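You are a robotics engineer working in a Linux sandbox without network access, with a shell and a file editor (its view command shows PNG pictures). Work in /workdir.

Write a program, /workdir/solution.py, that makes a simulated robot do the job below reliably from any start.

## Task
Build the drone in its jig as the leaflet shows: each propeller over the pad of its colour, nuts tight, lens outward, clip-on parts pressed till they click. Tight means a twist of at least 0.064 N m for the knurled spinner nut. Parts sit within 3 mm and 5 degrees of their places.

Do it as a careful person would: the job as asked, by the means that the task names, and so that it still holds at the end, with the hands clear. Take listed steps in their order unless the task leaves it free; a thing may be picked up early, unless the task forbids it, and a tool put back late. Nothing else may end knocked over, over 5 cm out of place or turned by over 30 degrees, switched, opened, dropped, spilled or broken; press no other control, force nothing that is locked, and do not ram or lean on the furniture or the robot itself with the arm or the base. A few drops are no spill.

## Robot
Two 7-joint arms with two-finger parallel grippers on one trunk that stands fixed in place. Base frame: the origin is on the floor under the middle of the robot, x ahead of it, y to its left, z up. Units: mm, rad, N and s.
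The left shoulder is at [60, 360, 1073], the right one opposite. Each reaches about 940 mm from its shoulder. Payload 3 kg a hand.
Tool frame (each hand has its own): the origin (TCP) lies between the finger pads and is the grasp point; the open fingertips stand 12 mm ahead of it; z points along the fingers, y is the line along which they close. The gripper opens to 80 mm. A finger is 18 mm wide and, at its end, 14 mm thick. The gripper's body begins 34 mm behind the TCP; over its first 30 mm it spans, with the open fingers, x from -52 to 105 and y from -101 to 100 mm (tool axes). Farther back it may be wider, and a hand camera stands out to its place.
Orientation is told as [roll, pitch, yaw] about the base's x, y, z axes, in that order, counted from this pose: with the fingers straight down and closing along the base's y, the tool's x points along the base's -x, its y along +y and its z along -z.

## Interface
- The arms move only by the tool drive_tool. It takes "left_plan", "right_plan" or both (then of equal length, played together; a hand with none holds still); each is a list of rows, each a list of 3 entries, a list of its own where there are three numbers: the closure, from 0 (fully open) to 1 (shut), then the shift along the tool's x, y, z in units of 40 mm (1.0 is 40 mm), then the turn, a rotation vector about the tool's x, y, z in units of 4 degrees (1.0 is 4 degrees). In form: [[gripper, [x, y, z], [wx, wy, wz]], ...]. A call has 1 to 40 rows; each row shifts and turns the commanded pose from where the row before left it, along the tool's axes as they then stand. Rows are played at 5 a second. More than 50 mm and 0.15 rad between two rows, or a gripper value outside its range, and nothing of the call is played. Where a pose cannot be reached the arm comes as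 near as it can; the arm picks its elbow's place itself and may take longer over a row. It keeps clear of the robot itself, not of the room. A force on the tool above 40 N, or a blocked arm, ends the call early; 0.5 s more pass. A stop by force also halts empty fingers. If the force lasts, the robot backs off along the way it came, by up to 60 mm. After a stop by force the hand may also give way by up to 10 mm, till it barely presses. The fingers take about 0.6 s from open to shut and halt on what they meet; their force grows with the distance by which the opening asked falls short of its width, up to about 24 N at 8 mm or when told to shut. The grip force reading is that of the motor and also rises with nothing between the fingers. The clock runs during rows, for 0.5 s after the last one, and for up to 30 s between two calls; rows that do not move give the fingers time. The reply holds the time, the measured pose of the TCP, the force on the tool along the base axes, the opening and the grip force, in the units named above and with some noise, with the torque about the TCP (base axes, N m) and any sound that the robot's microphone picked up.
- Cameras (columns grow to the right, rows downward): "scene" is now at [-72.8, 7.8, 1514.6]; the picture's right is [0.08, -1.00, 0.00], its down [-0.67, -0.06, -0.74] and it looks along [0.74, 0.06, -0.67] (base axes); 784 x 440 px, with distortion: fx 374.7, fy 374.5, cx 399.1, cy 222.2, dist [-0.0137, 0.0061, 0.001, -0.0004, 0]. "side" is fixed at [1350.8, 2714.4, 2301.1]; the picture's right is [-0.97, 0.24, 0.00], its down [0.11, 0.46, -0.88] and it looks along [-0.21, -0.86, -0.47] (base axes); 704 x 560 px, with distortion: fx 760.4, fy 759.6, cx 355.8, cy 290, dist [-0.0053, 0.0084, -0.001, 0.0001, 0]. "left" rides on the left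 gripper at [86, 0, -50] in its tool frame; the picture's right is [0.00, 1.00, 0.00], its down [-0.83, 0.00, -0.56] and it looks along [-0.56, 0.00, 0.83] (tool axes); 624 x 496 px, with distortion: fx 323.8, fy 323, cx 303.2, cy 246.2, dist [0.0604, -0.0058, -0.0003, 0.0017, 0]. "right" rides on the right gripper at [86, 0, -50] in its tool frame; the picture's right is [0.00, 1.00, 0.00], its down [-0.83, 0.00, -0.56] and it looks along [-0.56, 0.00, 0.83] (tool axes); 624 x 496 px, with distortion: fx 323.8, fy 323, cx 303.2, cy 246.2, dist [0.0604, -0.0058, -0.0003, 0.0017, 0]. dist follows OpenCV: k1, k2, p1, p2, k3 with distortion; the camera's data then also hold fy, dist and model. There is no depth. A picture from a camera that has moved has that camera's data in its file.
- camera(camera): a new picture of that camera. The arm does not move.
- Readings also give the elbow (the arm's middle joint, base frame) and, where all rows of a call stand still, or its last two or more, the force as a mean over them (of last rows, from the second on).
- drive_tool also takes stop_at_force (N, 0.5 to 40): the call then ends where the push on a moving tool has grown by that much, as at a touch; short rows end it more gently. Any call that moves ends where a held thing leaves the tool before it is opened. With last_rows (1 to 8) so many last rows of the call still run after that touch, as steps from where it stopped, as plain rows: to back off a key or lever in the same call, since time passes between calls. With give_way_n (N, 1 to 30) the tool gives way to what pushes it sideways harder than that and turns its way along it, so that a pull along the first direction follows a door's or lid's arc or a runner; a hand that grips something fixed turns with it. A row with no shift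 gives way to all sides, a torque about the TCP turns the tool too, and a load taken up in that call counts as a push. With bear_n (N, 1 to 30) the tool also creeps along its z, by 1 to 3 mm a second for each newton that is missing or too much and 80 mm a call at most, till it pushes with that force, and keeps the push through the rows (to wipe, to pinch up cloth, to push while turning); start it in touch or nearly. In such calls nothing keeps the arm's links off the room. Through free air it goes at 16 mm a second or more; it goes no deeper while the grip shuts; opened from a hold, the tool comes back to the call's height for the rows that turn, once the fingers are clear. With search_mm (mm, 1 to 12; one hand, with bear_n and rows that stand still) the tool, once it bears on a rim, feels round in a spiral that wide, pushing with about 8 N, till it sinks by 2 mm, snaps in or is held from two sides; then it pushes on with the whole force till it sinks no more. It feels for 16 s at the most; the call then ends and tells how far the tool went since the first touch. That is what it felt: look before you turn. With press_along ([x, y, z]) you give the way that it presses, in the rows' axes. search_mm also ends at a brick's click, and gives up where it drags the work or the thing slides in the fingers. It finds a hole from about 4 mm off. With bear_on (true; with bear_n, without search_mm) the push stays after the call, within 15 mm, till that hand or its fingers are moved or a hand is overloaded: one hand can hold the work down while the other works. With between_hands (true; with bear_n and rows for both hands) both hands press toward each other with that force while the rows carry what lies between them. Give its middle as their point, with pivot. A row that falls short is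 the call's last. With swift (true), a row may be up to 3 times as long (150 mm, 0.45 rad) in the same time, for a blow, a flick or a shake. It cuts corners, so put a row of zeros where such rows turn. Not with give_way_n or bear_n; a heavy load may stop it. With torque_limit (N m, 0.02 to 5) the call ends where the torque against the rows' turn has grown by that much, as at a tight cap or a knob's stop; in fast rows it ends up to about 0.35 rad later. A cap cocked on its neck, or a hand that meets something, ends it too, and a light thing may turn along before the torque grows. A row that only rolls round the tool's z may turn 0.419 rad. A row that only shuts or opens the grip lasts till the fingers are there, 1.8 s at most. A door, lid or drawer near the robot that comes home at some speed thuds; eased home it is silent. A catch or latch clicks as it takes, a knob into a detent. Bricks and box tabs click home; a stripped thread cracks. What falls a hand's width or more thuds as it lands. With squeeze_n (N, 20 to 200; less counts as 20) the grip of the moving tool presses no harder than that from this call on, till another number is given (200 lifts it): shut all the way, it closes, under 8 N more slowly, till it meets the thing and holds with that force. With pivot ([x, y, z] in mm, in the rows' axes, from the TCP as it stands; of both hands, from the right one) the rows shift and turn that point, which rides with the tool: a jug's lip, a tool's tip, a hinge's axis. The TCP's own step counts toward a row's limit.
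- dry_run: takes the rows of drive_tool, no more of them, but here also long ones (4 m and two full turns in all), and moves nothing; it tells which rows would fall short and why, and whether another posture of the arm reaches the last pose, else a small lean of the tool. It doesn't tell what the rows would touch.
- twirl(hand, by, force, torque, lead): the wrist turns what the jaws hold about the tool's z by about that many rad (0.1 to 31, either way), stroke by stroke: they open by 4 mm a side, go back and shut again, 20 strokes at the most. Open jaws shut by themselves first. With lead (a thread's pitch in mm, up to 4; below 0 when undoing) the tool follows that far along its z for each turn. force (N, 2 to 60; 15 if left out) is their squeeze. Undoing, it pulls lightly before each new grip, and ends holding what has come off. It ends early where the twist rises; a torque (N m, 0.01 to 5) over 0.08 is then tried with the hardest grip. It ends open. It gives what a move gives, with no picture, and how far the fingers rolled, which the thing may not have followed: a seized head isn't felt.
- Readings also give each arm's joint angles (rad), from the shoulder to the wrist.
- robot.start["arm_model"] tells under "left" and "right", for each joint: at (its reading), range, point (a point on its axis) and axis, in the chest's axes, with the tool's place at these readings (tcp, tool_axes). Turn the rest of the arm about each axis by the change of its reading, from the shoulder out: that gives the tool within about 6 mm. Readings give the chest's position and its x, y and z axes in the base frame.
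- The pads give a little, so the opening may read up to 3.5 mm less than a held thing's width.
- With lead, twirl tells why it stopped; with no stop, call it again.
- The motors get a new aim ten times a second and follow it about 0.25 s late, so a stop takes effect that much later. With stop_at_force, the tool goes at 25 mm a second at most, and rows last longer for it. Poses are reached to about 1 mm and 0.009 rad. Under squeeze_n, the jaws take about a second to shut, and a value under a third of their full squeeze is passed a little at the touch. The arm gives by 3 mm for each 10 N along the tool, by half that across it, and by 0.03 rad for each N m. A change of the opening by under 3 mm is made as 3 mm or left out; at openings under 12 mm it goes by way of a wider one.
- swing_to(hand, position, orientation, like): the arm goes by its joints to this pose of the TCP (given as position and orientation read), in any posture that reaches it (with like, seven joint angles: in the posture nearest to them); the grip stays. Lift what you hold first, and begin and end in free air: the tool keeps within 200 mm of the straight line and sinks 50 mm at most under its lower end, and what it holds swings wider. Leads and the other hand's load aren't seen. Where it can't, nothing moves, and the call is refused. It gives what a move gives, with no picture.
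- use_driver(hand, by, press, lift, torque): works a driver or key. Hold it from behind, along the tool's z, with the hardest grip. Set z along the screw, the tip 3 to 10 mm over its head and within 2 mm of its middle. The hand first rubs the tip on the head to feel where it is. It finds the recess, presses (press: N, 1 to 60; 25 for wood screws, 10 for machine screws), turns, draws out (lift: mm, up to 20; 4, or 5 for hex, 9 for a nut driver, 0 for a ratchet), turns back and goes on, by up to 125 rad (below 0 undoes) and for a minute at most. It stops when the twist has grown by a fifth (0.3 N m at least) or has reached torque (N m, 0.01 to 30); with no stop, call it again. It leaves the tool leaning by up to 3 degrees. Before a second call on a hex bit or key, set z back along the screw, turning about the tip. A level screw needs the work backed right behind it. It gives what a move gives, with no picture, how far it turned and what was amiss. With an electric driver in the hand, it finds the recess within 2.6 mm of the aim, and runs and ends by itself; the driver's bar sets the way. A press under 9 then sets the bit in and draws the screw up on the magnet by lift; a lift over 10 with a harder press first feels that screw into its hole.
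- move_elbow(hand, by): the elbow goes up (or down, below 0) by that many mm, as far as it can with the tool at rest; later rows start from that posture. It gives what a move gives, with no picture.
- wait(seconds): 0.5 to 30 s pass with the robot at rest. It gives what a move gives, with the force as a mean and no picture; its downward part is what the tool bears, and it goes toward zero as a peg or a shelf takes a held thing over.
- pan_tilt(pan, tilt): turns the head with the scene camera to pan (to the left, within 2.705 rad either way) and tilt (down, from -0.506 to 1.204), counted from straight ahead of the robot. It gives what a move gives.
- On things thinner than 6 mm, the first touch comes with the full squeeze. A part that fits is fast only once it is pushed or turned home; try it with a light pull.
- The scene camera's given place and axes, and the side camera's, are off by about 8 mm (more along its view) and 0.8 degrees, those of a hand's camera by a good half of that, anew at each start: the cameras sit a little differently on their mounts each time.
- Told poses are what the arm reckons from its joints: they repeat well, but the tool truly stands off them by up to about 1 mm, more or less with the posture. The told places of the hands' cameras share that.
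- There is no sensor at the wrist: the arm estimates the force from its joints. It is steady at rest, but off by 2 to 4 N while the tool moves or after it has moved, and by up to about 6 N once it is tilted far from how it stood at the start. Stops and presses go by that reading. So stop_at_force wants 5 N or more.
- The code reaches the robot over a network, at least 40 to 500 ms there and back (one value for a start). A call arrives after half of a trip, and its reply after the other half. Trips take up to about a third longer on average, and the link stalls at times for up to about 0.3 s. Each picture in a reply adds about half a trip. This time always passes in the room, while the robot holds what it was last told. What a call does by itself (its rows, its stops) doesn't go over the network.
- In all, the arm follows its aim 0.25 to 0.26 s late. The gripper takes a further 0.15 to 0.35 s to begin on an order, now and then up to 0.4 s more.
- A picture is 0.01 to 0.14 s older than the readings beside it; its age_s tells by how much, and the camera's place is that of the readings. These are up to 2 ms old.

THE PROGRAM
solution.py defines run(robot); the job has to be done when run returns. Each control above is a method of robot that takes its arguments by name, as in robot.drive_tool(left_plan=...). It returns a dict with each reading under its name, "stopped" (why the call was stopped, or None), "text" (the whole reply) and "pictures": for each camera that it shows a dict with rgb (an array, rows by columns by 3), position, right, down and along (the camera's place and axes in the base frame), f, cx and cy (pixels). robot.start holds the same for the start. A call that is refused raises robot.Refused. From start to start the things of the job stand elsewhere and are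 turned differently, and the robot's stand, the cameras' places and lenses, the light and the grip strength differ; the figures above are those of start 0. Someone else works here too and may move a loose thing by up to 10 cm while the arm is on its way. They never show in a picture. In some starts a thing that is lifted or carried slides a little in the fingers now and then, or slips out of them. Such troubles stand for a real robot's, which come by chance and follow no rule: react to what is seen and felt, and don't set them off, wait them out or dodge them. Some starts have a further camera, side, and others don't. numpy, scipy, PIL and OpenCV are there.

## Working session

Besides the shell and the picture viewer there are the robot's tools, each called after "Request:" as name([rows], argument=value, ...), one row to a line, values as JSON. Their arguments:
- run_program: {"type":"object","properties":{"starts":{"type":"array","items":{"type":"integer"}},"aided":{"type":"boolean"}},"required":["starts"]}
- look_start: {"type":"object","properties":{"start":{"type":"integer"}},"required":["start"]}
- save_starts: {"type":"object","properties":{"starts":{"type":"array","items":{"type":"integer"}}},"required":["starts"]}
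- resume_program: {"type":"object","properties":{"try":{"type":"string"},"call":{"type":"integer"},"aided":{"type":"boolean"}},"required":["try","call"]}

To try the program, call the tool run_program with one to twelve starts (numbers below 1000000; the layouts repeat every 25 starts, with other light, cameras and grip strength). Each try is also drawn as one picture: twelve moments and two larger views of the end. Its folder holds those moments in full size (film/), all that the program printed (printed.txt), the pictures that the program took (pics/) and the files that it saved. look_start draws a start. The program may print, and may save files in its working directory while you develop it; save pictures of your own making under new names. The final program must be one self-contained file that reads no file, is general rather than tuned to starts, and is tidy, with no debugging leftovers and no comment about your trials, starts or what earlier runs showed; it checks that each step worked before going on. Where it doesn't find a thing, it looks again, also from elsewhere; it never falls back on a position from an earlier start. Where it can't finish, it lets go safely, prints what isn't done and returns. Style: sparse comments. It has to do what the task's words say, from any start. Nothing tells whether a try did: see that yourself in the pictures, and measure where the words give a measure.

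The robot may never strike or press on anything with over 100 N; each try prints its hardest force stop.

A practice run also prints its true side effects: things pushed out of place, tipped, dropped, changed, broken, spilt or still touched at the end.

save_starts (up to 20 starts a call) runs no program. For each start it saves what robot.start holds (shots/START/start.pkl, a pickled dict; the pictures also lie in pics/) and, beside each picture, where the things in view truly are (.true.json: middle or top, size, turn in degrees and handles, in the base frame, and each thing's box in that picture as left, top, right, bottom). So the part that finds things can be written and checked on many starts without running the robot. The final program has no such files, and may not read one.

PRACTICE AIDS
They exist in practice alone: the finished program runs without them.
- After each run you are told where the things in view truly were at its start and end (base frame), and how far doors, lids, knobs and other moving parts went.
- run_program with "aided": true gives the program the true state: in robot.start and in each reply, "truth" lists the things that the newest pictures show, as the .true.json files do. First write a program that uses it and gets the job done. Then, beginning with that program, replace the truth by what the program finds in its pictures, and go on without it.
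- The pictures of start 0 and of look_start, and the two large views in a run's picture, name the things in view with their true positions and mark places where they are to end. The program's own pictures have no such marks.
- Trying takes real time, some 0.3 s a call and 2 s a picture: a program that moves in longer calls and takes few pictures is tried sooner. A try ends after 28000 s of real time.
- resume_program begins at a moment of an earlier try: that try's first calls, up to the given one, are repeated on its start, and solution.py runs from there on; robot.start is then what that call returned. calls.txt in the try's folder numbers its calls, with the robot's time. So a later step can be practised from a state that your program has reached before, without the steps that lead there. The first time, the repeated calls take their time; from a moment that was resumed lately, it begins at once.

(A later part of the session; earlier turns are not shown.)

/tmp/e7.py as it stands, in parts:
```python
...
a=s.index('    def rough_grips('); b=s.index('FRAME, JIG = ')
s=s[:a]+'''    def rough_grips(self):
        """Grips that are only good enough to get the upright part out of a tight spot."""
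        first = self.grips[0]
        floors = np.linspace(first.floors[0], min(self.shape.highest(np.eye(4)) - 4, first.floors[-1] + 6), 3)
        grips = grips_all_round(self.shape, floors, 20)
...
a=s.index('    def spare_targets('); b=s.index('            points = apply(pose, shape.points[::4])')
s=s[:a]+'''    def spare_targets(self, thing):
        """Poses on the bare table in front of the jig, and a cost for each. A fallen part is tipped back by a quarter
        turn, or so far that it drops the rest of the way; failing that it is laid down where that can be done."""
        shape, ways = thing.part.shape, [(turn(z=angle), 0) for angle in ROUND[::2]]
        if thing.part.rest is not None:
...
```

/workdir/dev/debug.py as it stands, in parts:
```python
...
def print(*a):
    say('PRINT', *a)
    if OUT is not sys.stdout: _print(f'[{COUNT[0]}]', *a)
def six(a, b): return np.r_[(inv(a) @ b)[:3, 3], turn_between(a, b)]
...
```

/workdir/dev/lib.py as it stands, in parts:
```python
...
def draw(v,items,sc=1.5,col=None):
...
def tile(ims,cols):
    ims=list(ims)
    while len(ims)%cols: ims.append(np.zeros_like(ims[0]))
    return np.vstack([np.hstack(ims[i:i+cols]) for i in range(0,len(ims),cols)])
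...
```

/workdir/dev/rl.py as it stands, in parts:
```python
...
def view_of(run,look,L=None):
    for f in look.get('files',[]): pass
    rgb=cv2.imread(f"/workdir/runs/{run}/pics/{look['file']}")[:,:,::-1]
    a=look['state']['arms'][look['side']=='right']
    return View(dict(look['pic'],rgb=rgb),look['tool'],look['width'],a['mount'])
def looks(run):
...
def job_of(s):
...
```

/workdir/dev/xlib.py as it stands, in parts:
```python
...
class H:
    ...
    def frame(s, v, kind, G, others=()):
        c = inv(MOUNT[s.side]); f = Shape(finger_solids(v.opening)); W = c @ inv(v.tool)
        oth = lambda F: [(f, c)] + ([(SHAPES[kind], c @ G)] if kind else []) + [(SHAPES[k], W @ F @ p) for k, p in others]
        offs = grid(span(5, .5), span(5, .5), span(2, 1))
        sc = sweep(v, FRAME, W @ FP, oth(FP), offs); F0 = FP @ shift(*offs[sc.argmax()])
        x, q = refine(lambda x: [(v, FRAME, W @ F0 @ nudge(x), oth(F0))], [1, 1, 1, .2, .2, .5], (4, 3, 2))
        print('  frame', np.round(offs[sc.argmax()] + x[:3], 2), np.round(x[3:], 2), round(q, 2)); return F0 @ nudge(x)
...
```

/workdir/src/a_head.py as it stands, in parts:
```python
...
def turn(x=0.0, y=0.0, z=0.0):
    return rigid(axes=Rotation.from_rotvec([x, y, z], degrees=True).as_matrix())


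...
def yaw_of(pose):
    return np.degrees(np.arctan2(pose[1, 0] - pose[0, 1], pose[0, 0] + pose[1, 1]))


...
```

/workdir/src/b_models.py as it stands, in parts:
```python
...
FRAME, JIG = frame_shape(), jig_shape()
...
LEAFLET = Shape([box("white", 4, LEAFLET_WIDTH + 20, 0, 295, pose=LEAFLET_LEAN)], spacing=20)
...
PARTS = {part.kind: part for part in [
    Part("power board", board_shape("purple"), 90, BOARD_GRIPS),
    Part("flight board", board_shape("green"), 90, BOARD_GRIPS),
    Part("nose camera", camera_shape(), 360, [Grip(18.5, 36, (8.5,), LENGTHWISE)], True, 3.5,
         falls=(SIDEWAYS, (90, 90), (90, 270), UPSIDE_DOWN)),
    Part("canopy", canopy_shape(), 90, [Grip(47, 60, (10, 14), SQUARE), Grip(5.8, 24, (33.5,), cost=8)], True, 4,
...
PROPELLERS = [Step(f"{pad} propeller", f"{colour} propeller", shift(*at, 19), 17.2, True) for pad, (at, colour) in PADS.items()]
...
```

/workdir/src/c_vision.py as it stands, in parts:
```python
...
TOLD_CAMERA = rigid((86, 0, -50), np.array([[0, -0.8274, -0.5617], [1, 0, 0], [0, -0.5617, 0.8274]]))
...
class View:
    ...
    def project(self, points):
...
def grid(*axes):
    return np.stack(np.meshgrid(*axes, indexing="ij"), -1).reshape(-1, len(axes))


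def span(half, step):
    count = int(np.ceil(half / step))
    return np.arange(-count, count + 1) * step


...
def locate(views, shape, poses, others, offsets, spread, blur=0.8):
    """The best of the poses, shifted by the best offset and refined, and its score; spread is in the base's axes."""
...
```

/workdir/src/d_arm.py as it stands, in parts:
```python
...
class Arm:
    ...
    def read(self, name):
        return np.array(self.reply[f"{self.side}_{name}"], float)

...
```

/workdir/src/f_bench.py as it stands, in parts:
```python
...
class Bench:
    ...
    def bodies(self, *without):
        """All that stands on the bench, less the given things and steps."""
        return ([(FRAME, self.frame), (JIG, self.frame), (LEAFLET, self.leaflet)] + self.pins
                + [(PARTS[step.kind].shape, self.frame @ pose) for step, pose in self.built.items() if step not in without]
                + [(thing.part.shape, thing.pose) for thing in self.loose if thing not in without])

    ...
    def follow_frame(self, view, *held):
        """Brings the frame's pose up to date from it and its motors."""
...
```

```bash
cd /workdir && cat dev/show.py; cat dev/lib.py | head -60
```

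```text
exec(open('/workdir/dev/rl.py').read())
# show.py run call call ... [-m]: pictures of looks (with the known bodies drawn if -m)
run=sys.argv[1]; calls=[int(a) for a in sys.argv[2:] if a[0]!='-']; ims=[]
L=looks(run)
for c in calls:
    l=min(L,key=lambda l:abs(l['call']-c)); v=view_of(run,l); items=[]
    if '-m' in sys.argv and l['state']['frame'] is not None:
        j=job_of(l['state']); a=j.arms[l['side']=='right']; B=j.bodies()
        if a.load: B.append((a.load.thing.part.shape,v.tool@inv(a.load.hold)))
        items=[(s,p,[b for b in B if b[1] is not p]) for s,p in B if s not in (LEAFLET,JIG)]
    sc=2 if len(calls)==1 else 1.5 if len(calls)<=4 else 1
    im=draw(v,items,sc); cv2.putText(im,f"{l['call']} {l['side']} {l['why']}",(5,20),0,.6,(255,0,255),2); ims.append(im)
cv2.imwrite('/workdir/v/a.png',tile(ims,1 if len(ims)==1 else 2 if len(ims)<=4 else 3))
import sys,pickle,json,glob,time,collections
np_src=''.join(open(f).read() for f in sorted(glob.glob('/workdir/src/*.py')))
exec(compile(np_src,'sol','exec'))
np.set_printoptions(precision=2,suppress=True,linewidth=170)
def draw(v,items,sc=1.5,col=None):
    im=cv2.resize(np.clip(v.rgb[:,:,::-1],0,255).astype(np.uint8),None,fx=sc,fy=sc,interpolation=cv2.INTER_CUBIC)
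    for it in items:
        shape,pose,others=it[:3]
        m=Match(v,shape,pose,others,2); e=m.errors(v,pose); px=v.project(apply(pose,m.points))
        for p,ee,w in zip(px,e,m.weight):
            cv2.circle(im,tuple(np.round(((p+.5)*sc-.5)*8).astype(int).tolist()),6,(0,255,0) if abs(ee)<.7 and w>.15 else (0,0,255),-1,cv2.LINE_AA,3)
        if len(it)>3: cv2.putText(im,it[3],tuple((v.project(pose[:3,3])*sc+[8,-8]).astype(int).tolist()),0,.45,(255,0,255),1,cv2.LINE_AA)
    return im
def tile(ims,cols):
    ims=list(ims)
    while len(ims)%cols: ims.append(np.zeros_like(ims[0]))
    return np.vstack([np.hstack(ims[i:i+cols]) for i in range(0,len(ims),cols)])
def six(a,b):
    d=inv(a)@b; return np.r_[d[:3,3],turn_between(a,b)]
KIND={'motor':'motor','propeller':'orange propeller','power board':'power board','flight board':'flight board','knurled spinner nut':'nut','nose camera':'nose camera','canopy':'canopy','flight battery':'battery','position puck':'puck','tail aerial':'antenna'}
def truth(n):
    out={}
    for f in glob.glob(f'/workdir/shots/{n}/pics/*.true.json'):
        for t in json.load(open(f))['things']: out[(t['name'],tuple(t['centre']))]=t
    return list(out.values())
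def layout(n):
    out=[]
    for t in truth(n):
        P=shift(*t['centre'][:2],t['foot_top_z'][0]+.3)@turn(z=t['yaw']+90); k=KIND[t['name']]
        if k=='nose camera': P=P@shift(4.65)
        out.append([k,P])
    pr=sorted([o for o in out if 'prop' in o[0]],key=lambda o:o[1][0,3]); pr[1][0]=pr[2][0]='teal propeller'
    ref=[o[1] for o in out if o[0]=='flight board'][0]; R0=shift(819.5,-196.2,748.3)@turn(z=6.8)
    for k,p in (('battery',(904.5,-191.7)),('antenna',(887,-257)),('puck',(767.8,-264.9))):
        out.append([k,ref@inv(R0)@shift(*p,748.3)@turn(z=6.8)])
    return out
M0={'left': TOLD_CAMERA @ nudge([2.54, -2.18, 3.53, .15, -.06, .32]), 'right': TOLD_CAMERA @ nudge([4.6, 1.58, 1.0, .35, -.43, -.3])}
def load(*runs):
    V={}
    for r in runs:
        for s in pickle.load(open(f'/workdir/runs/{r}/shots.pkl','rb')):
            v=View(s['pic'],s['last'][s['hand']+'_grip_width'],M0[s['hand']]); v.hand=s['hand']; v.last=s['last']; V[r[:3]+s['name']]=v
    return V
```

```bash
cd /workdir && python3 dev/show.py 021_start16 250 260 -m && grep -h "gauge.*propeller" runs/021_*/log.txt | awk '{print $NF}' | sort -n | tr '\n' ' '
```

```text
0.4 0.41 0.41 0.48 0.5 0.5 0.51 0.51 0.52 0.53 0.53 0.54 0.55 0.55 0.55 0.56 0.56 0.56 0.56 0.57 0.57 0.58 0.58 0.58 0.59 0.59 0.59 0.59 0.59 0.6 0.6 0.6 0.61 0.61 0.61 0.62 0.62 0.62 0.62 0.62 0.64 0.64 0.64 0.65 0.65 0.65 0.66 0.66 0.66 0.67 0.67 0.68 0.68 0.68 0.69 0.69 0.7 0.71 0.71 0.72 0.72 0.73 0.75 0.75 0.75 0.77 0.77 0.78 
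```

View /workdir/v/a.png

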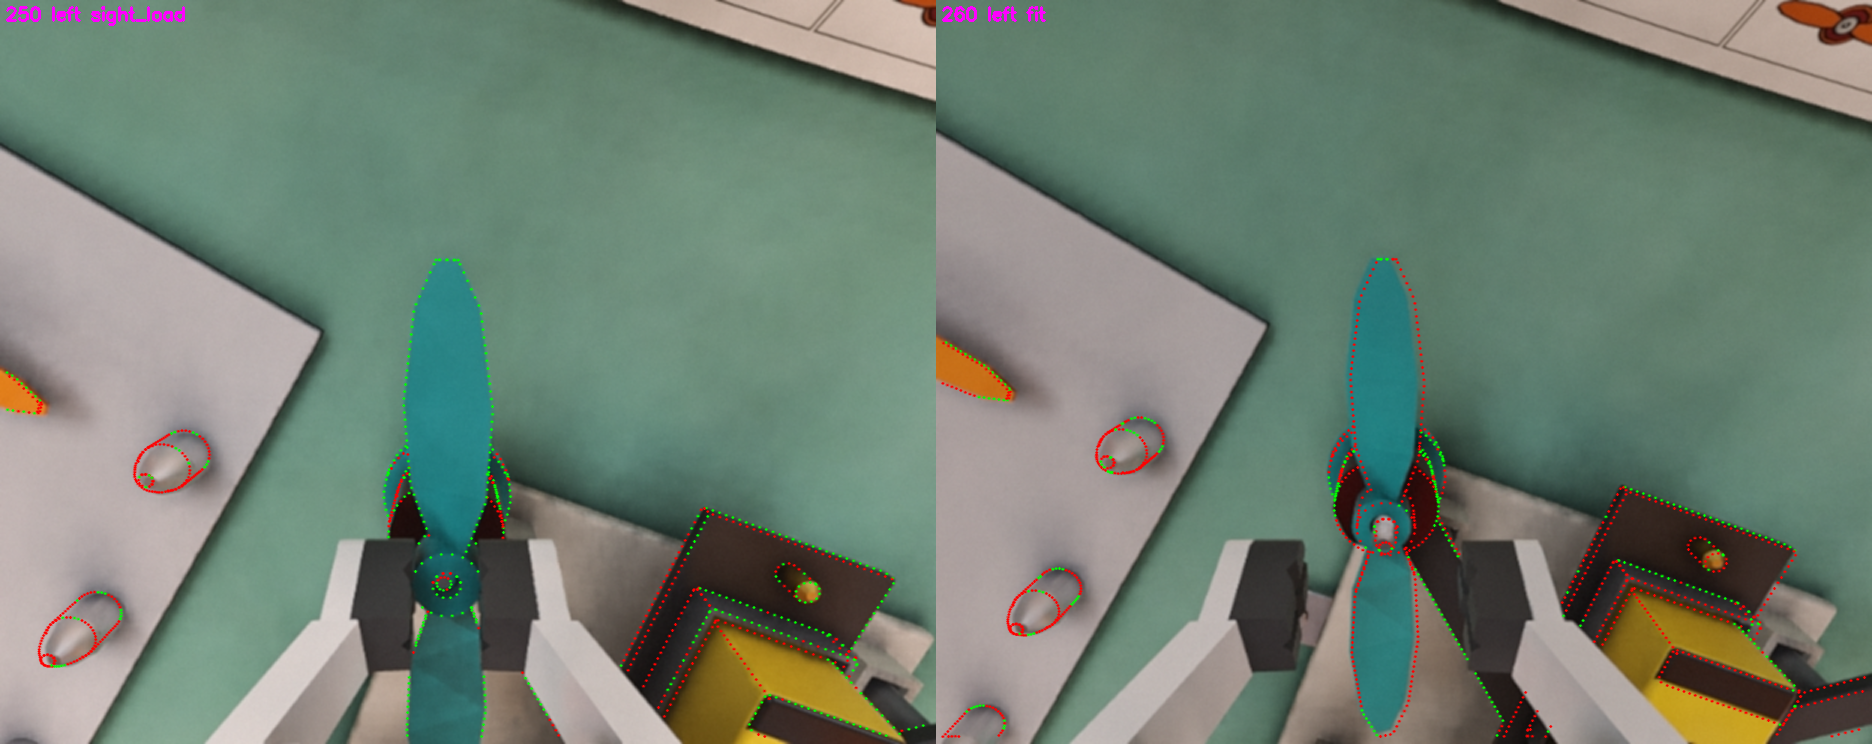

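```bash
cd /workdir && cat > dev/t20.py <<'E'
exec(open('/workdir/dev/rl.py').read())
run='021_start16'; L=looks(run); l=[l for l in L if l['call']==260][0]; v=view_of(run,l); j=job_of(l['state'])
step=PROPELLERS[0]; print(j.frame[:3,3],yaw_of(j.frame), [six(TOLD_CAMERA,a.mount) for a in j.arms])
j.follow_frame(v); print(j.frame[:3,3],yaw_of(j.frame))
part=PARTS[step.kind]; seated=j.frame@j.built[step]
for play in (.15,.5,1):
  for offs in (grid([0],[0],np.arange(0,18,.5)),grid(span(1,.5),span(1,.5),np.arange(0,18,.5))):
    pose,score=locate([v],part.shape,[seated@turn(z=a) for a in span(90,4)],j.bodies(step),offs,[play,play,3,.3,.3,2],1.1); print(play,six(seated,pose),score)
B=j.bodies(); im=draw(v,[(s,p,[b for b in B if b[1] is not p]) for s,p in B if s not in (LEAFLET,JIG)],3)
cv2.imwrite('v/a.png',im[480:,500:])
E
python3 dev/t20.py; grep -E "bearings|frame" runs/021_start16/log.txt | head -30 | cut -c1-220
```

```text
[770.75  60.99 781.48] -0.050859384571107086 [array([ 1.31, -2.64, -1.24, -0.03,  0.21, -0.13]), array([ 5.15,  2.46, -2.62, -0.29,  0.47,  0.17])]
[770.95  61.33 781.17] -0.08936969057303334
0.15 [-0.04 -0.    0.16 -0.01 -0.02  0.3 ] 0.16433612276325285
0.15 [-0.76 -0.29 -0.82 -0.03 -0.04  0.43] 0.621361424959465
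0.5 [-0.8  -0.16 -0.68 -0.01 -0.02  0.43] 0.6222788458618221
0.5 [-0.84 -0.24 -0.77 -0.02  0.    0.42] 0.6195862428518731
1 [-0.84 -0.19 -0.73 -0.02  0.    0.42] 0.6166507730237757
1 [-0.85 -0.21 -0.75 -0.02  0.01  0.41] 0.618165447002457
[  20     50]  bearings [770.23  61.67 781.69] [array([ 1.31, -2.64, -1.24, -0.03,  0.21, -0.13]), array([ 5.15,  2.46, -2.62, -0.29,  0.47,  0.17])] [995.96 205.4  743.17]
[  38    104]   frame [770.07  61.83 781.58] -0.06 [0.72, 0.72]
[  46    114]   frame [770.34  61.92 782.11] -0.09 [0.66, 0.66]
[  55    132]   frame [770.13  62.23 781.41] -0.05 [0.71, 0.71]
[  62    142]   frame [770.12  62.25 782.03] -0.09 [0.69, 0.69]
[  71    161]   frame [770.05  62.61 781.89] -0.06 [0.82, 0.82]
[  85    179]   frame [769.87  61.99 781.69] -0.05 [0.81, 0.81]
[  94    197]   frame [769.99  62.15 781.72] -0.02 [0.77, 0.77]
[ 109    217]   frame [770.49  62.02 781.72] 0.05 [0.76, 0.76]
[ 150    302]   frame [770.69  61.8  781.09] 0.21 [0.86, 0.85]
[ 161    316]   frame [770.77  61.44 781.22] 0.14 [0.85, 0.85]
[ 170    336]   frame [771.42  61.39 781.37] 0.17 [0.65, 0.65]
[ 179    349]   frame [770.67  61.89 781.38] -0.13 [0.62, 0.62]
[ 189    373]   frame [771.07  61.14 781.62] -0.15 [0.68, 0.68]
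[ 198    386]   frame [770.96  61.12 782.21] -0.11 [0.66, 0.66]
[ 207    403]   frame [770.4   61.1  782.02] -0.18 [0.81, 0.81]
[ 216    416]   frame [770.41  60.96 782.11] -0.16 [0.75, 0.75]
[ 226    441]   frame [770.51  61.78 781.87] -0.08 [0.75, 0.75]
[ 235    453]   frame [770.6   61.72 781.49] -0.06 [0.71, 0.71]
[ 244    472]   frame [770.93  61.23 781.5 ] -0.02 [0.67, 0.67]
[ 250    480]   frame [770.88  60.86 781.37] -0.01 [0.58, 0.58]
[ 253    485]   frame [770.75  60.99 781.48] -0.05 [0.64, 0.64]
[ 260    495]   frame [770.95  61.33 781.17] -0.09 [0.6, 0.61]
[ 270    514]   frame [770.79  60.89 781.29] -0.11 [0.63, 0.63]
[ 272    517]   frame [770.88  61.26 781.23] -0.1 [0.64, 0.64]
[ 278    525]   frame [770.53  60.96 781.29] -0.04 [0.56, 0.56]
[ 281    530]   frame [770.51  61.23 781.64] -0.16 [0.62, 0.61]
[ 287    539]   frame [770.54  61.36 781.4 ] -0.22 [0.59, 0.59]
[ 290    544]   frame [770.56  61.4  781.67] -0.25 [0.63, 0.63]
[ 295    551]   frame [770.45  61.74 781.6 ] -0.36 [0.62, 0.62]
```

View /workdir/v/a.png

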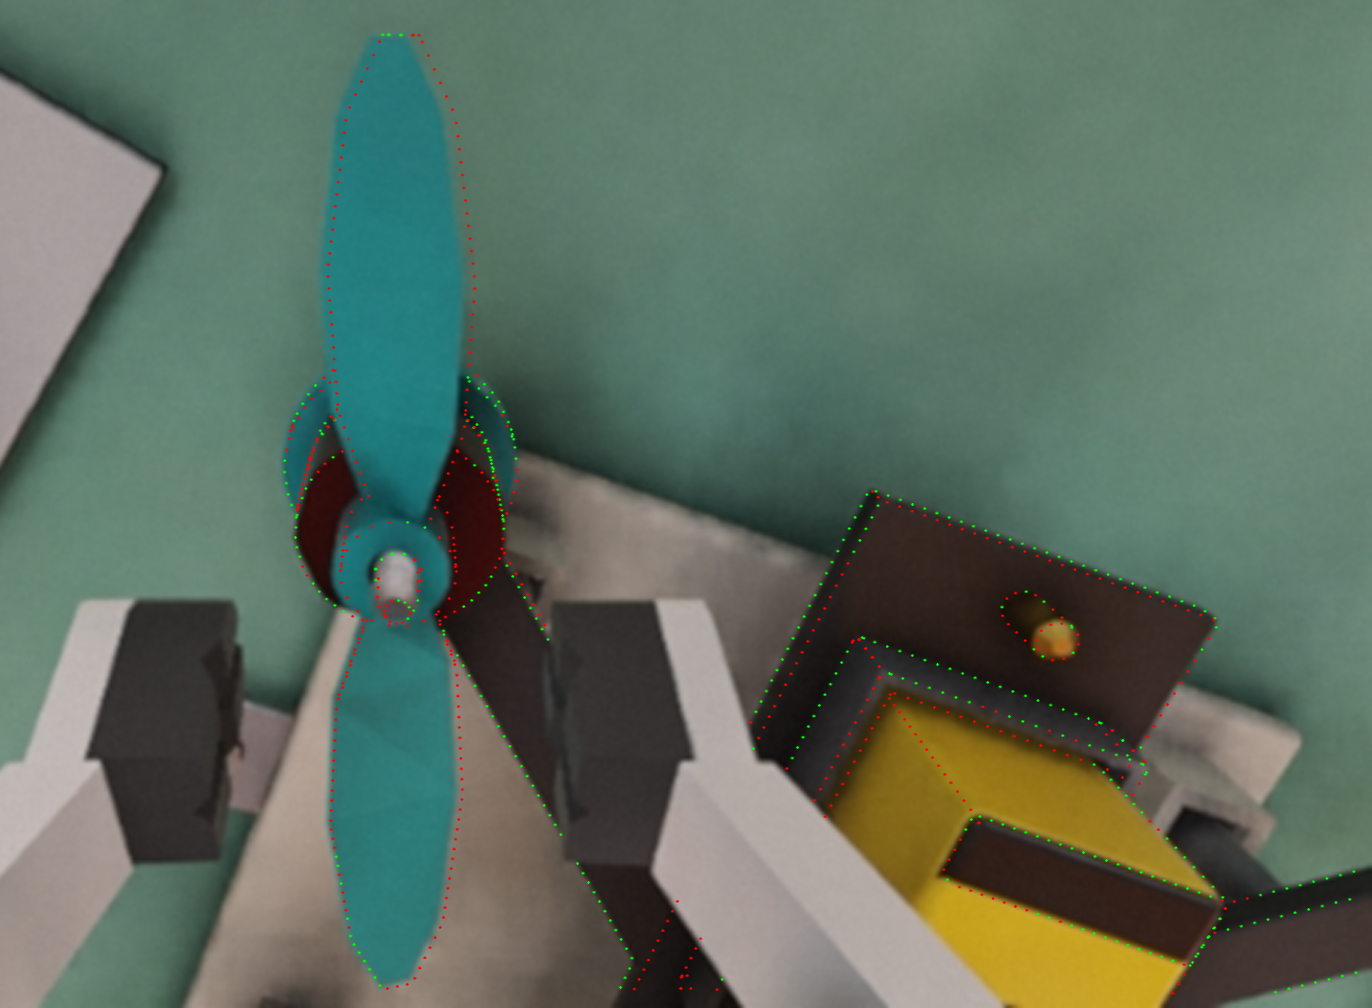

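```bash
cd /workdir && echo "--17"; sed -n '/== install near right propeller/,$p' runs/021_start17/log.txt | grep -v "cands \[\]" | cut -c1-230 | head -48; echo "--19"; sed -n '/== install canopy/,$p' runs/021_start19/log.txt | grep -v "cands \[\]"| cut -c1-230 | head -24
```

```text
--17
[ 302    585] == install near right propeller real 781 cpu 47
[ 345    734] PRINT no teal propeller is to be seen.
[ 345    734]  RECOVER [('left', array([ 429.6,  478.9, 1020.3]), 31.9, array([-1.22, -0.65,  0.88,  2.62,  0.57,  1.06, -3.2 ])), ('right', array([ 911.3, -234.1,  892.8]), 41.8, array([-0.21,  1.18,  0.66,  0.99, -0.92,  0.74, -
[ 389    885] PRINT no teal propeller is to be seen.
[ 389    885]  RECOVER [('left', array([ 430. ,  479.1, 1020.2]), 31.9, array([-1.26, -0.68,  0.91,  2.61,  0.6 ,  1.07, -3.23])), ('right', array([ 911.6, -234.5,  894.1]), 41.8, array([-0.23,  1.19,  0.71,  0.98, -0.98,  0.76, -
[ 426   1007]   second teal propeller 0.4 [  4.28 333.22 -29.52] yaw 3 tilt 42.7
[ 426   1007] PRINT the teal propeller is out of reach.
[ 426   1007]  RECOVER [('left', array([782.5, 401.8, 845.4]), 31.9, array([-2.5 , -1.18,  2.09,  1.38,  1.05,  1.19, -1.57])), ('right', array([ 429.8, -479.8, 1019.5]), 41.8, array([-2.44,  0.73,  2.17,  2.6 , -0.67,  1.11, -2.2
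[ 427   1012] PRINT the teal propeller is out of reach.
[ 427   1012]  RECOVER [('left', array([782.1, 401.4, 890.3]), 31.9, array([-2.48, -1.12,  2.04,  1.39,  1.01,  1.24, -1.56])), ('right', array([ 429.8, -479.8, 1019.5]), 41.8, array([-2.44,  0.73,  2.17,  2.6 , -0.67,  1.11, -2.2
[ 427   1012] PRINT the teal propeller is out of reach.
[ 427   1012]  RECOVER [('left', array([782.1, 401.4, 890.3]), 31.9, array([-2.48, -1.12,  2.04,  1.39,  1.01,  1.24, -1.56])), ('right', array([ 429.8, -479.8, 1019.5]), 41.8, array([-2.44,  0.73,  2.17,  2.6 , -0.67,  1.11, -2.2
[ 427   1012] PRINT the teal propeller is out of reach.
[ 427   1012] PRINT Not done: install near right propeller, install near left propeller, install far left nut, install far right nut, install near right nut, install near left nut, tighten far left nut, tighten far right nut, tigh
[ 427   1012]  RECOVER [('left', array([782.1, 401.4, 890.3]), 31.9, array([-2.48, -1.12,  2.04,  1.39,  1.01,  1.24, -1.56])), ('right', array([ 429.8, -479.8, 1019.5]), 41.8, array([-2.44,  0.73,  2.17,  2.6 , -0.67,  1.11, -2.2
[ 428   1022] end real 1240 cpu 105
--19
[  85    147] == install canopy real 180 cpu 20
[  85    147]  take canopy right cost 13.0 w47 [ 828.4  -120.36  748.49] az-2 t21 W665 b27 r-148 s15 -> az-0 t21 W673 b35 r-133 s20
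[  88    152]   follow canopy [ 828.4  -120.36  748.49] [ 0.03  0.07 -0.61 -0.    0.   -0.18] 0.58 
[  92    159]   took w 46.2 grip 41.6
[  93    161]     ! drive_tool stopped in row 5 (right hand): the held thing left the tool; the commanded pose is now the measured one None
[  93    161] PRINT the right arm was stopped: stopped in row 5 (right hand): the held thing left the tool; the commanded pose is now the measured one.
[  93    161]  RECOVER [('left', array([ 429. ,  479.5, 1019.3]), 79.9, array([-0.48, -0.43,  0.17,  2.65,  0.09,  0.92, -2.82])), ('right', array([810.2, -78.6, 853.5]), 0.0, array([ 0.14,  0.95,  0.31,  1.31, -0.64,  0.64, -2.36
[  97    165]   cands [('canopy', 0.24, 855.0, -236.0), (('canopy', 0), 0.22, 861.0, -225.0), (('canopy', 0), 0.22, 859.0, -263.0), (('canopy', 1), 0.18, 854.0, -263.0), (('canopy', 1), 0.18, 855.0, -248.0)]
[  99    186]   second ('canopy', 1) 0.24 [  84.28 -319.36  -39.11] yaw -93 tilt 5.6
[ 101    191]   second canopy 0.15 [  83.57 -307.5   -37.79] yaw -3 tilt 3.4
[ 103    195]   second ('canopy', 0) 0.21 [  88.43 -321.98  -28.16] yaw 176 tilt 0.0
[ 107    220]   cands [('canopy', 0.18, 652.0, -131.0)]
[ 109    244]   cands [('canopy', 0.2, 716.0, -119.0)]
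[ 117    306]   cands [(('canopy', 0), 0.24, 697.0, -333.0), (('canopy', 0), 0.23, 711.0, -333.0), (('canopy', 0), 0.21, 653.0, -335.0), (('canopy', 1), 0.19, 689.0, -329.0), (('canopy', 1), 0.18, 761.0, -263.0)]
[ 119    322]   second ('canopy', 0) 0.12 [ -51.07 -396.66  -29.49] yaw 90 tilt 0.0
[ 121    328]   second ('canopy', 0) 0.12 [ -67.08 -396.15  -27.  ] yaw 90 tilt 4.3
[ 126    360]   cands [('canopy', 0.17, 693.0, 234.0)]
[ 129    394]   cands [(('canopy', 1), 0.26, 660.0, -370.0), (('canopy', 1), 0.26, 635.0, -370.0), (('canopy', 0), 0.2, 560.0, -396.0), (('canopy', 0), 0.19, 592.0, -390.0), (('canopy', 1), 0.18, 600.0, -256.0)]
[ 131    407]   second ('canopy', 1) 0.11 [-104.85 -432.36  -24.82] yaw 1 tilt 0.0
[ 133    410]   second ('canopy', 1) 0.14 [-132.96 -432.75  -21.67] yaw -179 tilt 7.8
[ 136    418]   cands [(('canopy', 1), 0.28, 676.0, 235.0), ('canopy', 0.19, 670.0, 234.0), (('canopy', 0), 0.18, 678.0, 236.0)]
[ 138    433]   second canopy 0.14 [-108.15  172.19  -36.69] yaw 4 tilt 6.3
[ 140    440]   cands [(('canopy', 1), 0.24, 987.0, 304.0), (('canopy', 1), 0.2, 984.0, 384.0), (('canopy', 1), 0.2, 992.0, 334.0), (('canopy', 1), 0.2, 981.0, 329.0), (('canopy', 1), 0.19, 978.0, 341.0)]
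[ 140    440]   second ('canopy', 1) 0.34 [205.14 249.36  17.68] yaw -130 tilt 11.6
```

```bash
cd /workdir && echo "--21"; sed -n '/== tighten far right/,/== tighten near right/p' runs/021_start21/log.txt | grep -v frame | cut -c1-200 | head -12;  echo "--15"; sed -n '/== tighten far left/,/== tighten far right/p' runs/021_start15/log.txt | cut -c1-250 | head -40
```

```text
--21
[ 403    816] == tighten far right nut real 1678 cpu 44
[ 403    816]   sweep -70.9 ('left', array([811.72, -51.9 , 807.78]), 'az-30 t27 W695 b27 r-182 s1', array([832.33,  11.01, 807.78]))
[ 410    832]   gauge far right propeller [   0.24    0.01   -1.99    0.      0.   -178.79] 0.68
[ 410    832]   strokes right 30 44.0 56.0 7
[ 414    844]   gauge far right nut [ 0.06 -0.05  5.09  0.    0.   19.96] 0.4
[ 416    846]   gauge far right nut [ 0.04 -0.03  5.07  0.    0.   20.  ] 0.43
[ 425    888]   gauge far right nut [ 0.06 -0.06  4.37  0.    0.   20.02] 0.4
[ 434    929]   gauge far right nut [ 0.03 -0.02  3.29  0.    0.   20.02] 0.4
[ 443    971]   gauge far right nut [ 0.04 -0.04  2.16  0.    0.   20.01] 0.41
[ 452   1012]   gauge far right nut [ 0.05 -0.04  1.35  0.    0.   20.01] 0.38
[ 461   1053]   gauge far right nut [ 0.03 -0.02  0.24  0.    0.   20.01] 0.33
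[ 470   1095]   gauge far right nut [ 0.07 -0.06  0.62  0.    0.   20.04] 0.34
--15
[ 353    608] == tighten far left nut real 934 cpu 36
[ 353    608]   sweep -70.0 ('left', array([809.69, 137.89, 811.62]), 'az-30 t8 W670 b45 r-196 s3', array([832.06, 199.49, 811.62]))
[ 360    624]   frame [770.26  62.48 781.25] -0.19 [0.61, 0.25]
[ 360    624]   gauge far left propeller [   0.06    0.01   -2.32    0.      0.   -178.03] 0.56
[ 360    624]   strokes left 18 44.0 84.0 10
[ 363    631]   frame [770.37  62.71 781.67] -0.17 [0.72, 0.72]
[ 363    631]   gauge far left nut [-0.01  0.03  4.27  0.    0.   -9.99] 0.49
[ 365    633]   frame [770.19  62.71 781.57] -0.15 [0.67, 0.68]
[ 365    633]   gauge far left nut [ 0.01  0.01  4.25  0.    0.   -9.98] 0.49
[ 371    661]   frame [769.97  62.38 781.32] -0.21 [0.6, 0.6]
[ 371    661]   gauge far left nut [ 0.01  0.02  3.5   0.    0.   -9.96] 0.36
[ 377    691]   frame [770.36  62.36 781.58] -0.14 [0.56, 0.57]
[ 377    691]   gauge far left nut [ 0.01  0.01  1.99  0.    0.   -9.97] 0.3
[ 383    723]   frame [770.56  62.71 781.43] -0.33 [0.51, 0.51]
[ 383    723]   gauge far left nut [ 0.    0.    1.31  0.    0.   -9.96] 0.36
[ 389    754]   frame [770.55  62.39 782.09] -0.32 [0.49, 0.49]
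[ 389    754]   gauge far left nut [ 0.01  0.01  1.44  0.    0.   -9.94] 0.34
[ 394    783]     ! drive_tool stopped in row 10 (left hand): the force on the tool passed its limit at 48 N (the readings are from after the stop); the commanded pose is now the measured one None
[ 394    783] PRINT turning the far left nut was stopped: stopped in row 10 (left hand): the force on the tool passed its limit at 48 N (the readings are from after the stop); the commanded pose is now the measured one.
[ 394    783]  RECOVER [('left', array([850.3, 149.8, 828.8]), 14.5, array([-2.43, -1.37,  2.23,  0.85,  0.69,  1.05, -2.24])), ('right', array([ 431.1, -480.9, 1020.7]), 42.2, array([-2.29,  0.9 ,  2.07,  2.58, -0.82,  1.23, -2.12]))]
[ 395    785]   strokes left 18 44.0 84.0 10
[ 398    788]   frame [770.39  62.46 781.86] -0.21 [0.7, 0.7]
[ 398    788]   gauge far left nut [-0.02  0.02  2.49  0.    0.   -9.94] 0.5
[ 400    790]   frame [770.48  62.11 781.78] -0.21 [0.66, 0.66]
[ 400    790]   gauge far left nut [  0.01   0.01   2.45   0.     0.   -10.06] 0.44
[ 406    819]   frame [770.51  62.04 781.62] -0.07 [0.56, 0.56]
[ 406    819]   gauge far left nut [  0.01   0.01   0.96   0.     0.   -10.05] 0.33
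[ 412    851]   frame [770.67  62.31 781.41] -0.14 [0.51, 0.51]
[ 412    851]   gauge far left nut [  0.01   0.01   0.04   0.     0.   -10.04] 0.34
[ 418    883]   frame [770.76  62.39 781.88] -0.26 [0.53, 0.52]
[ 418    883]   gauge far left nut [  0.01   0.02   0.61   0.     0.   -10.04] 0.39
[ 424    914]   frame [771.01  62.35 782.43] -0.26 [0.48, 0.48]
[ 424    914]   gauge far left nut [  0.     0.01   0.44   0.     0.   -10.03] 0.38
[ 426    917] == tighten far right nut real 2308 cpu 42
```

```bash
cd /workdir && python3 dev/show.py 021_start19 88 97 103 105
```

```text
(no output)
```

View /workdir/v/a.png

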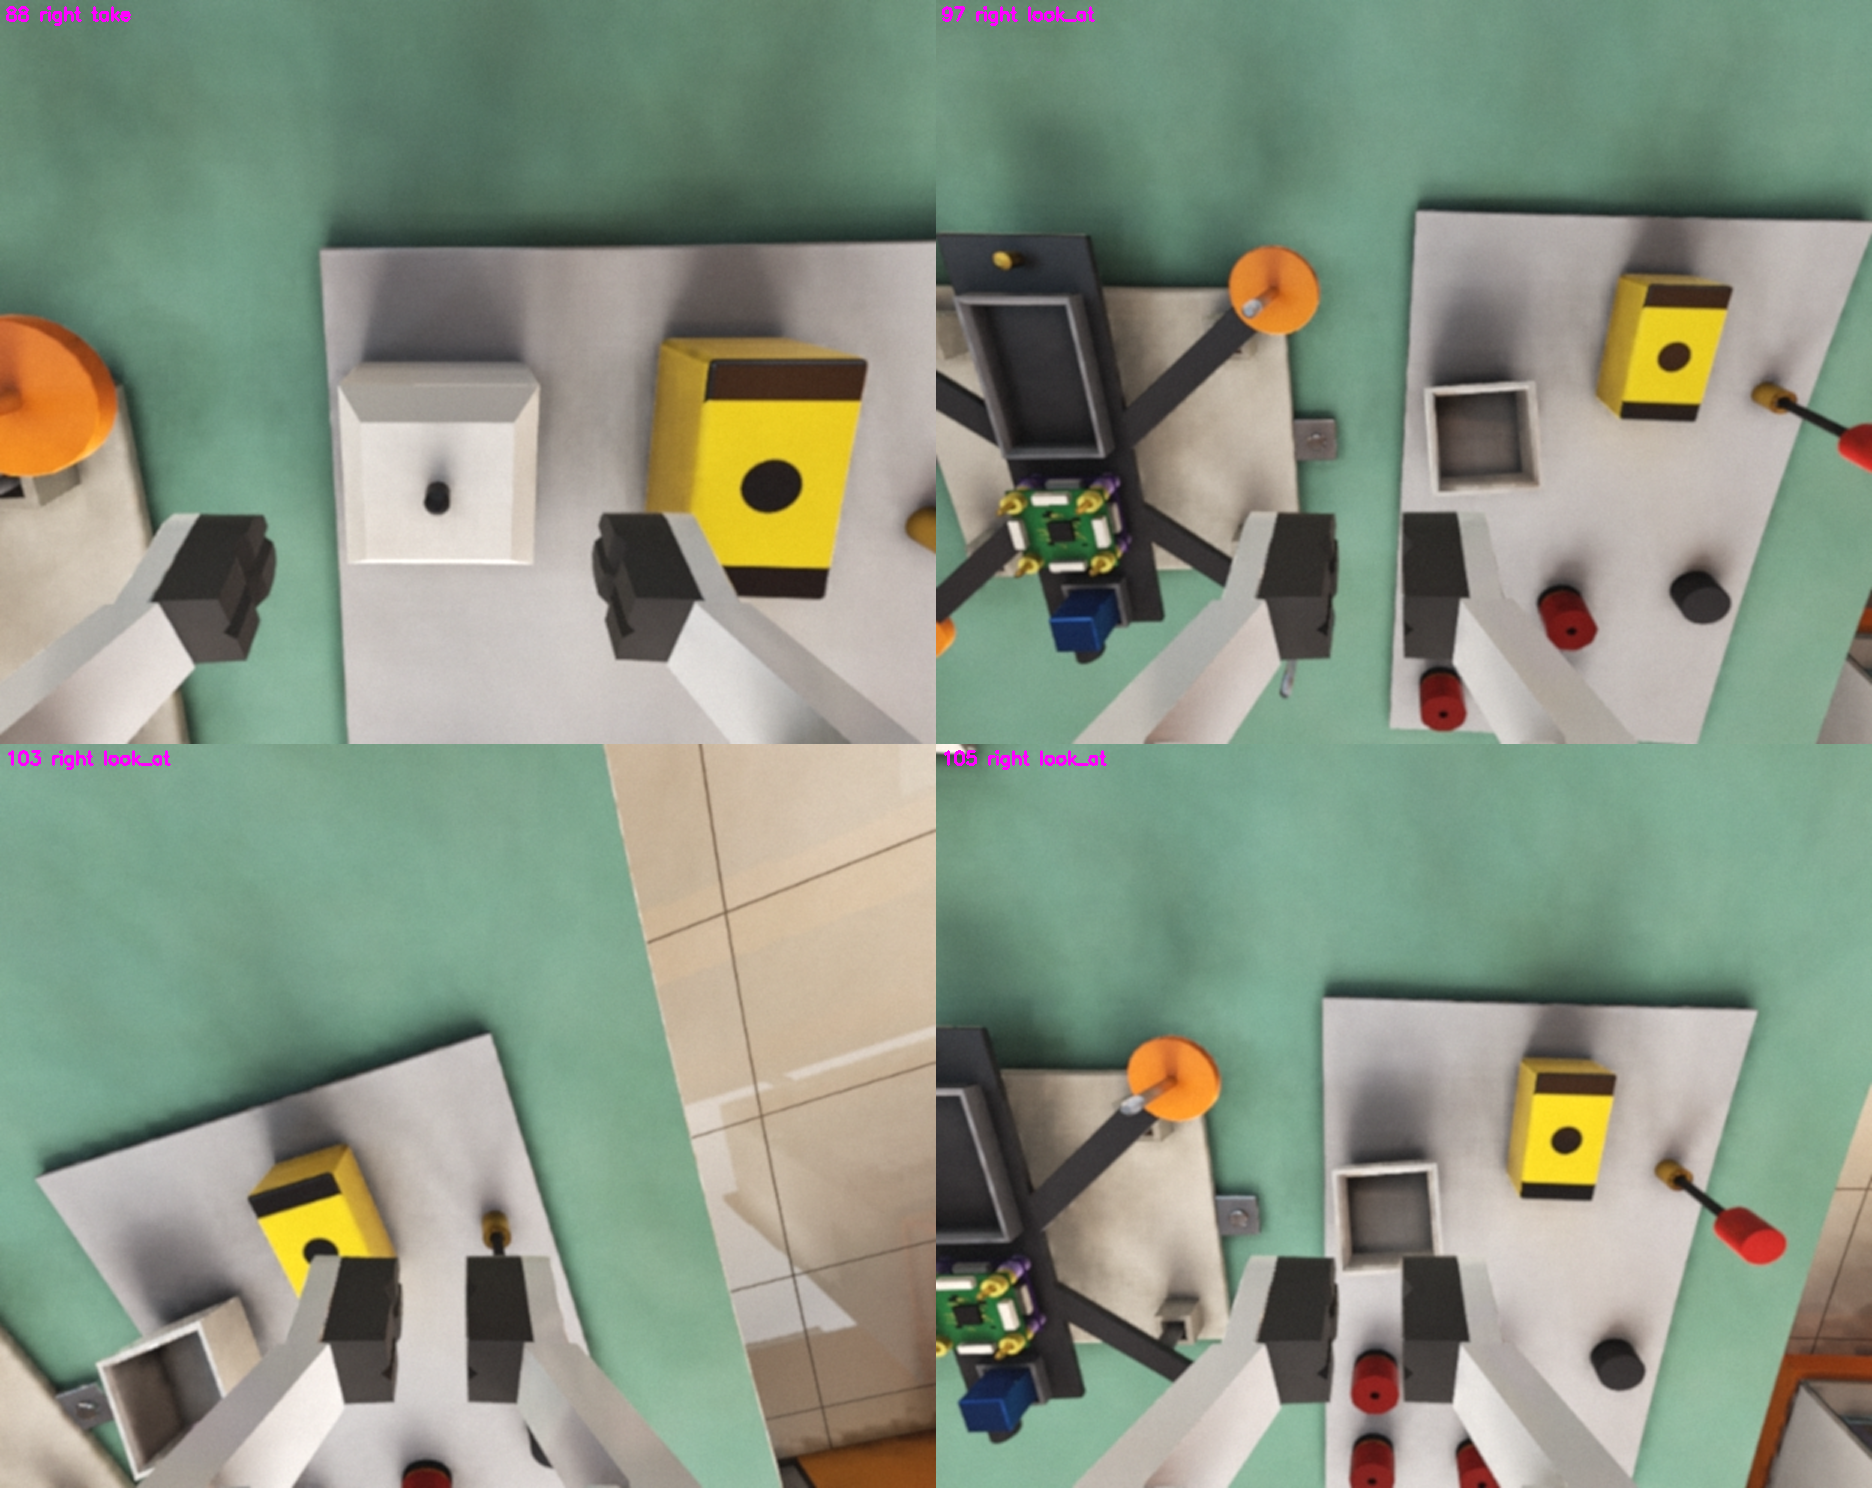

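```bash
cd /workdir && sed -n '/== install far left propeller/,/== install far right/p' runs/021_start17/log.txt | grep -v "cands \[\]" | cut -c1-200 | head -12; python3 - <<'E'
exec(open('/workdir/dev/rl.py').read())
L=looks('021_start17'); ims=[]
for c in (234,236,424,426):
    l=min(L,key=lambda l:abs(l['call']-c)); v=view_of('021_start17',l); p=v.project(np.array([777,396,756.])); print(l['call'],p)
    im=cv2.getRectSubPix(v.rgb[:,:,::-1].astype(np.uint8),(300,240),tuple(p.tolist())); ims.append(cv2.resize(im,None,fx=2,fy=2))
cv2.imwrite('v/a.png',tile(ims,2))
E
```

```text
[ 220    405] == install far left propeller real 550 cpu 27
[ 220    405]  take teal propeller left cost 12.3 w14 [764.79 396.45 755.44] az97 t15 W633 b47 r-69 s20 -> az-30 t15 W687 b41 r-200 s6
[ 225    419]   follow teal propeller [764.79 396.45 755.44] [ 0.71 -0.07  0.04 -0.   -0.   -0.07] 0.48 
[ 229    426]   took w 12.8 grip 37.5
[ 230    428]     ! drive_tool stopped in row 5 (left hand): the held thing left the tool; the commanded pose is now the measured one None
[ 230    428] PRINT the left arm was stopped: stopped in row 5 (left hand): the held thing left the tool; the commanded pose is now the measured one.
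[ 230    428]  RECOVER [('left', array([775.5, 370.2, 853.6]), 0.0, array([ 0.1 ,  0.78, -0.08,  1.48, -0.21,  0.91, -1.53])), ('right', array([ 430.4, -480.1, 1019.9]), 41.8, array([-0.92, -0.5 ,  0.
[ 269    521]  take teal propeller left cost 12.3 w14 [696.24 388.48 755.58] az97 t15 W567 b39 r-64 s24 -> az-30 t15 W687 b41 r-200 s6
[ 273    532]   follow teal propeller [696.24 388.48 755.58] [-0.21 -0.02 -0.4   0.    0.    0.  ] 0.53 
[ 277    539]   took w 13.0 grip 37.5
[ 279    545]   load [ 0.38 -0.1   0.11 -0.02 -0.12  0.11] [0.9, 0.9]
[ 279    545]   frame [770.7   62.88 781.64] 0.42 [0.59, 0.59]
234 [312.42 221.76]
236 [318.17 254.27]
424 [364.58 261.81]
426 [297.84 240.98]
```

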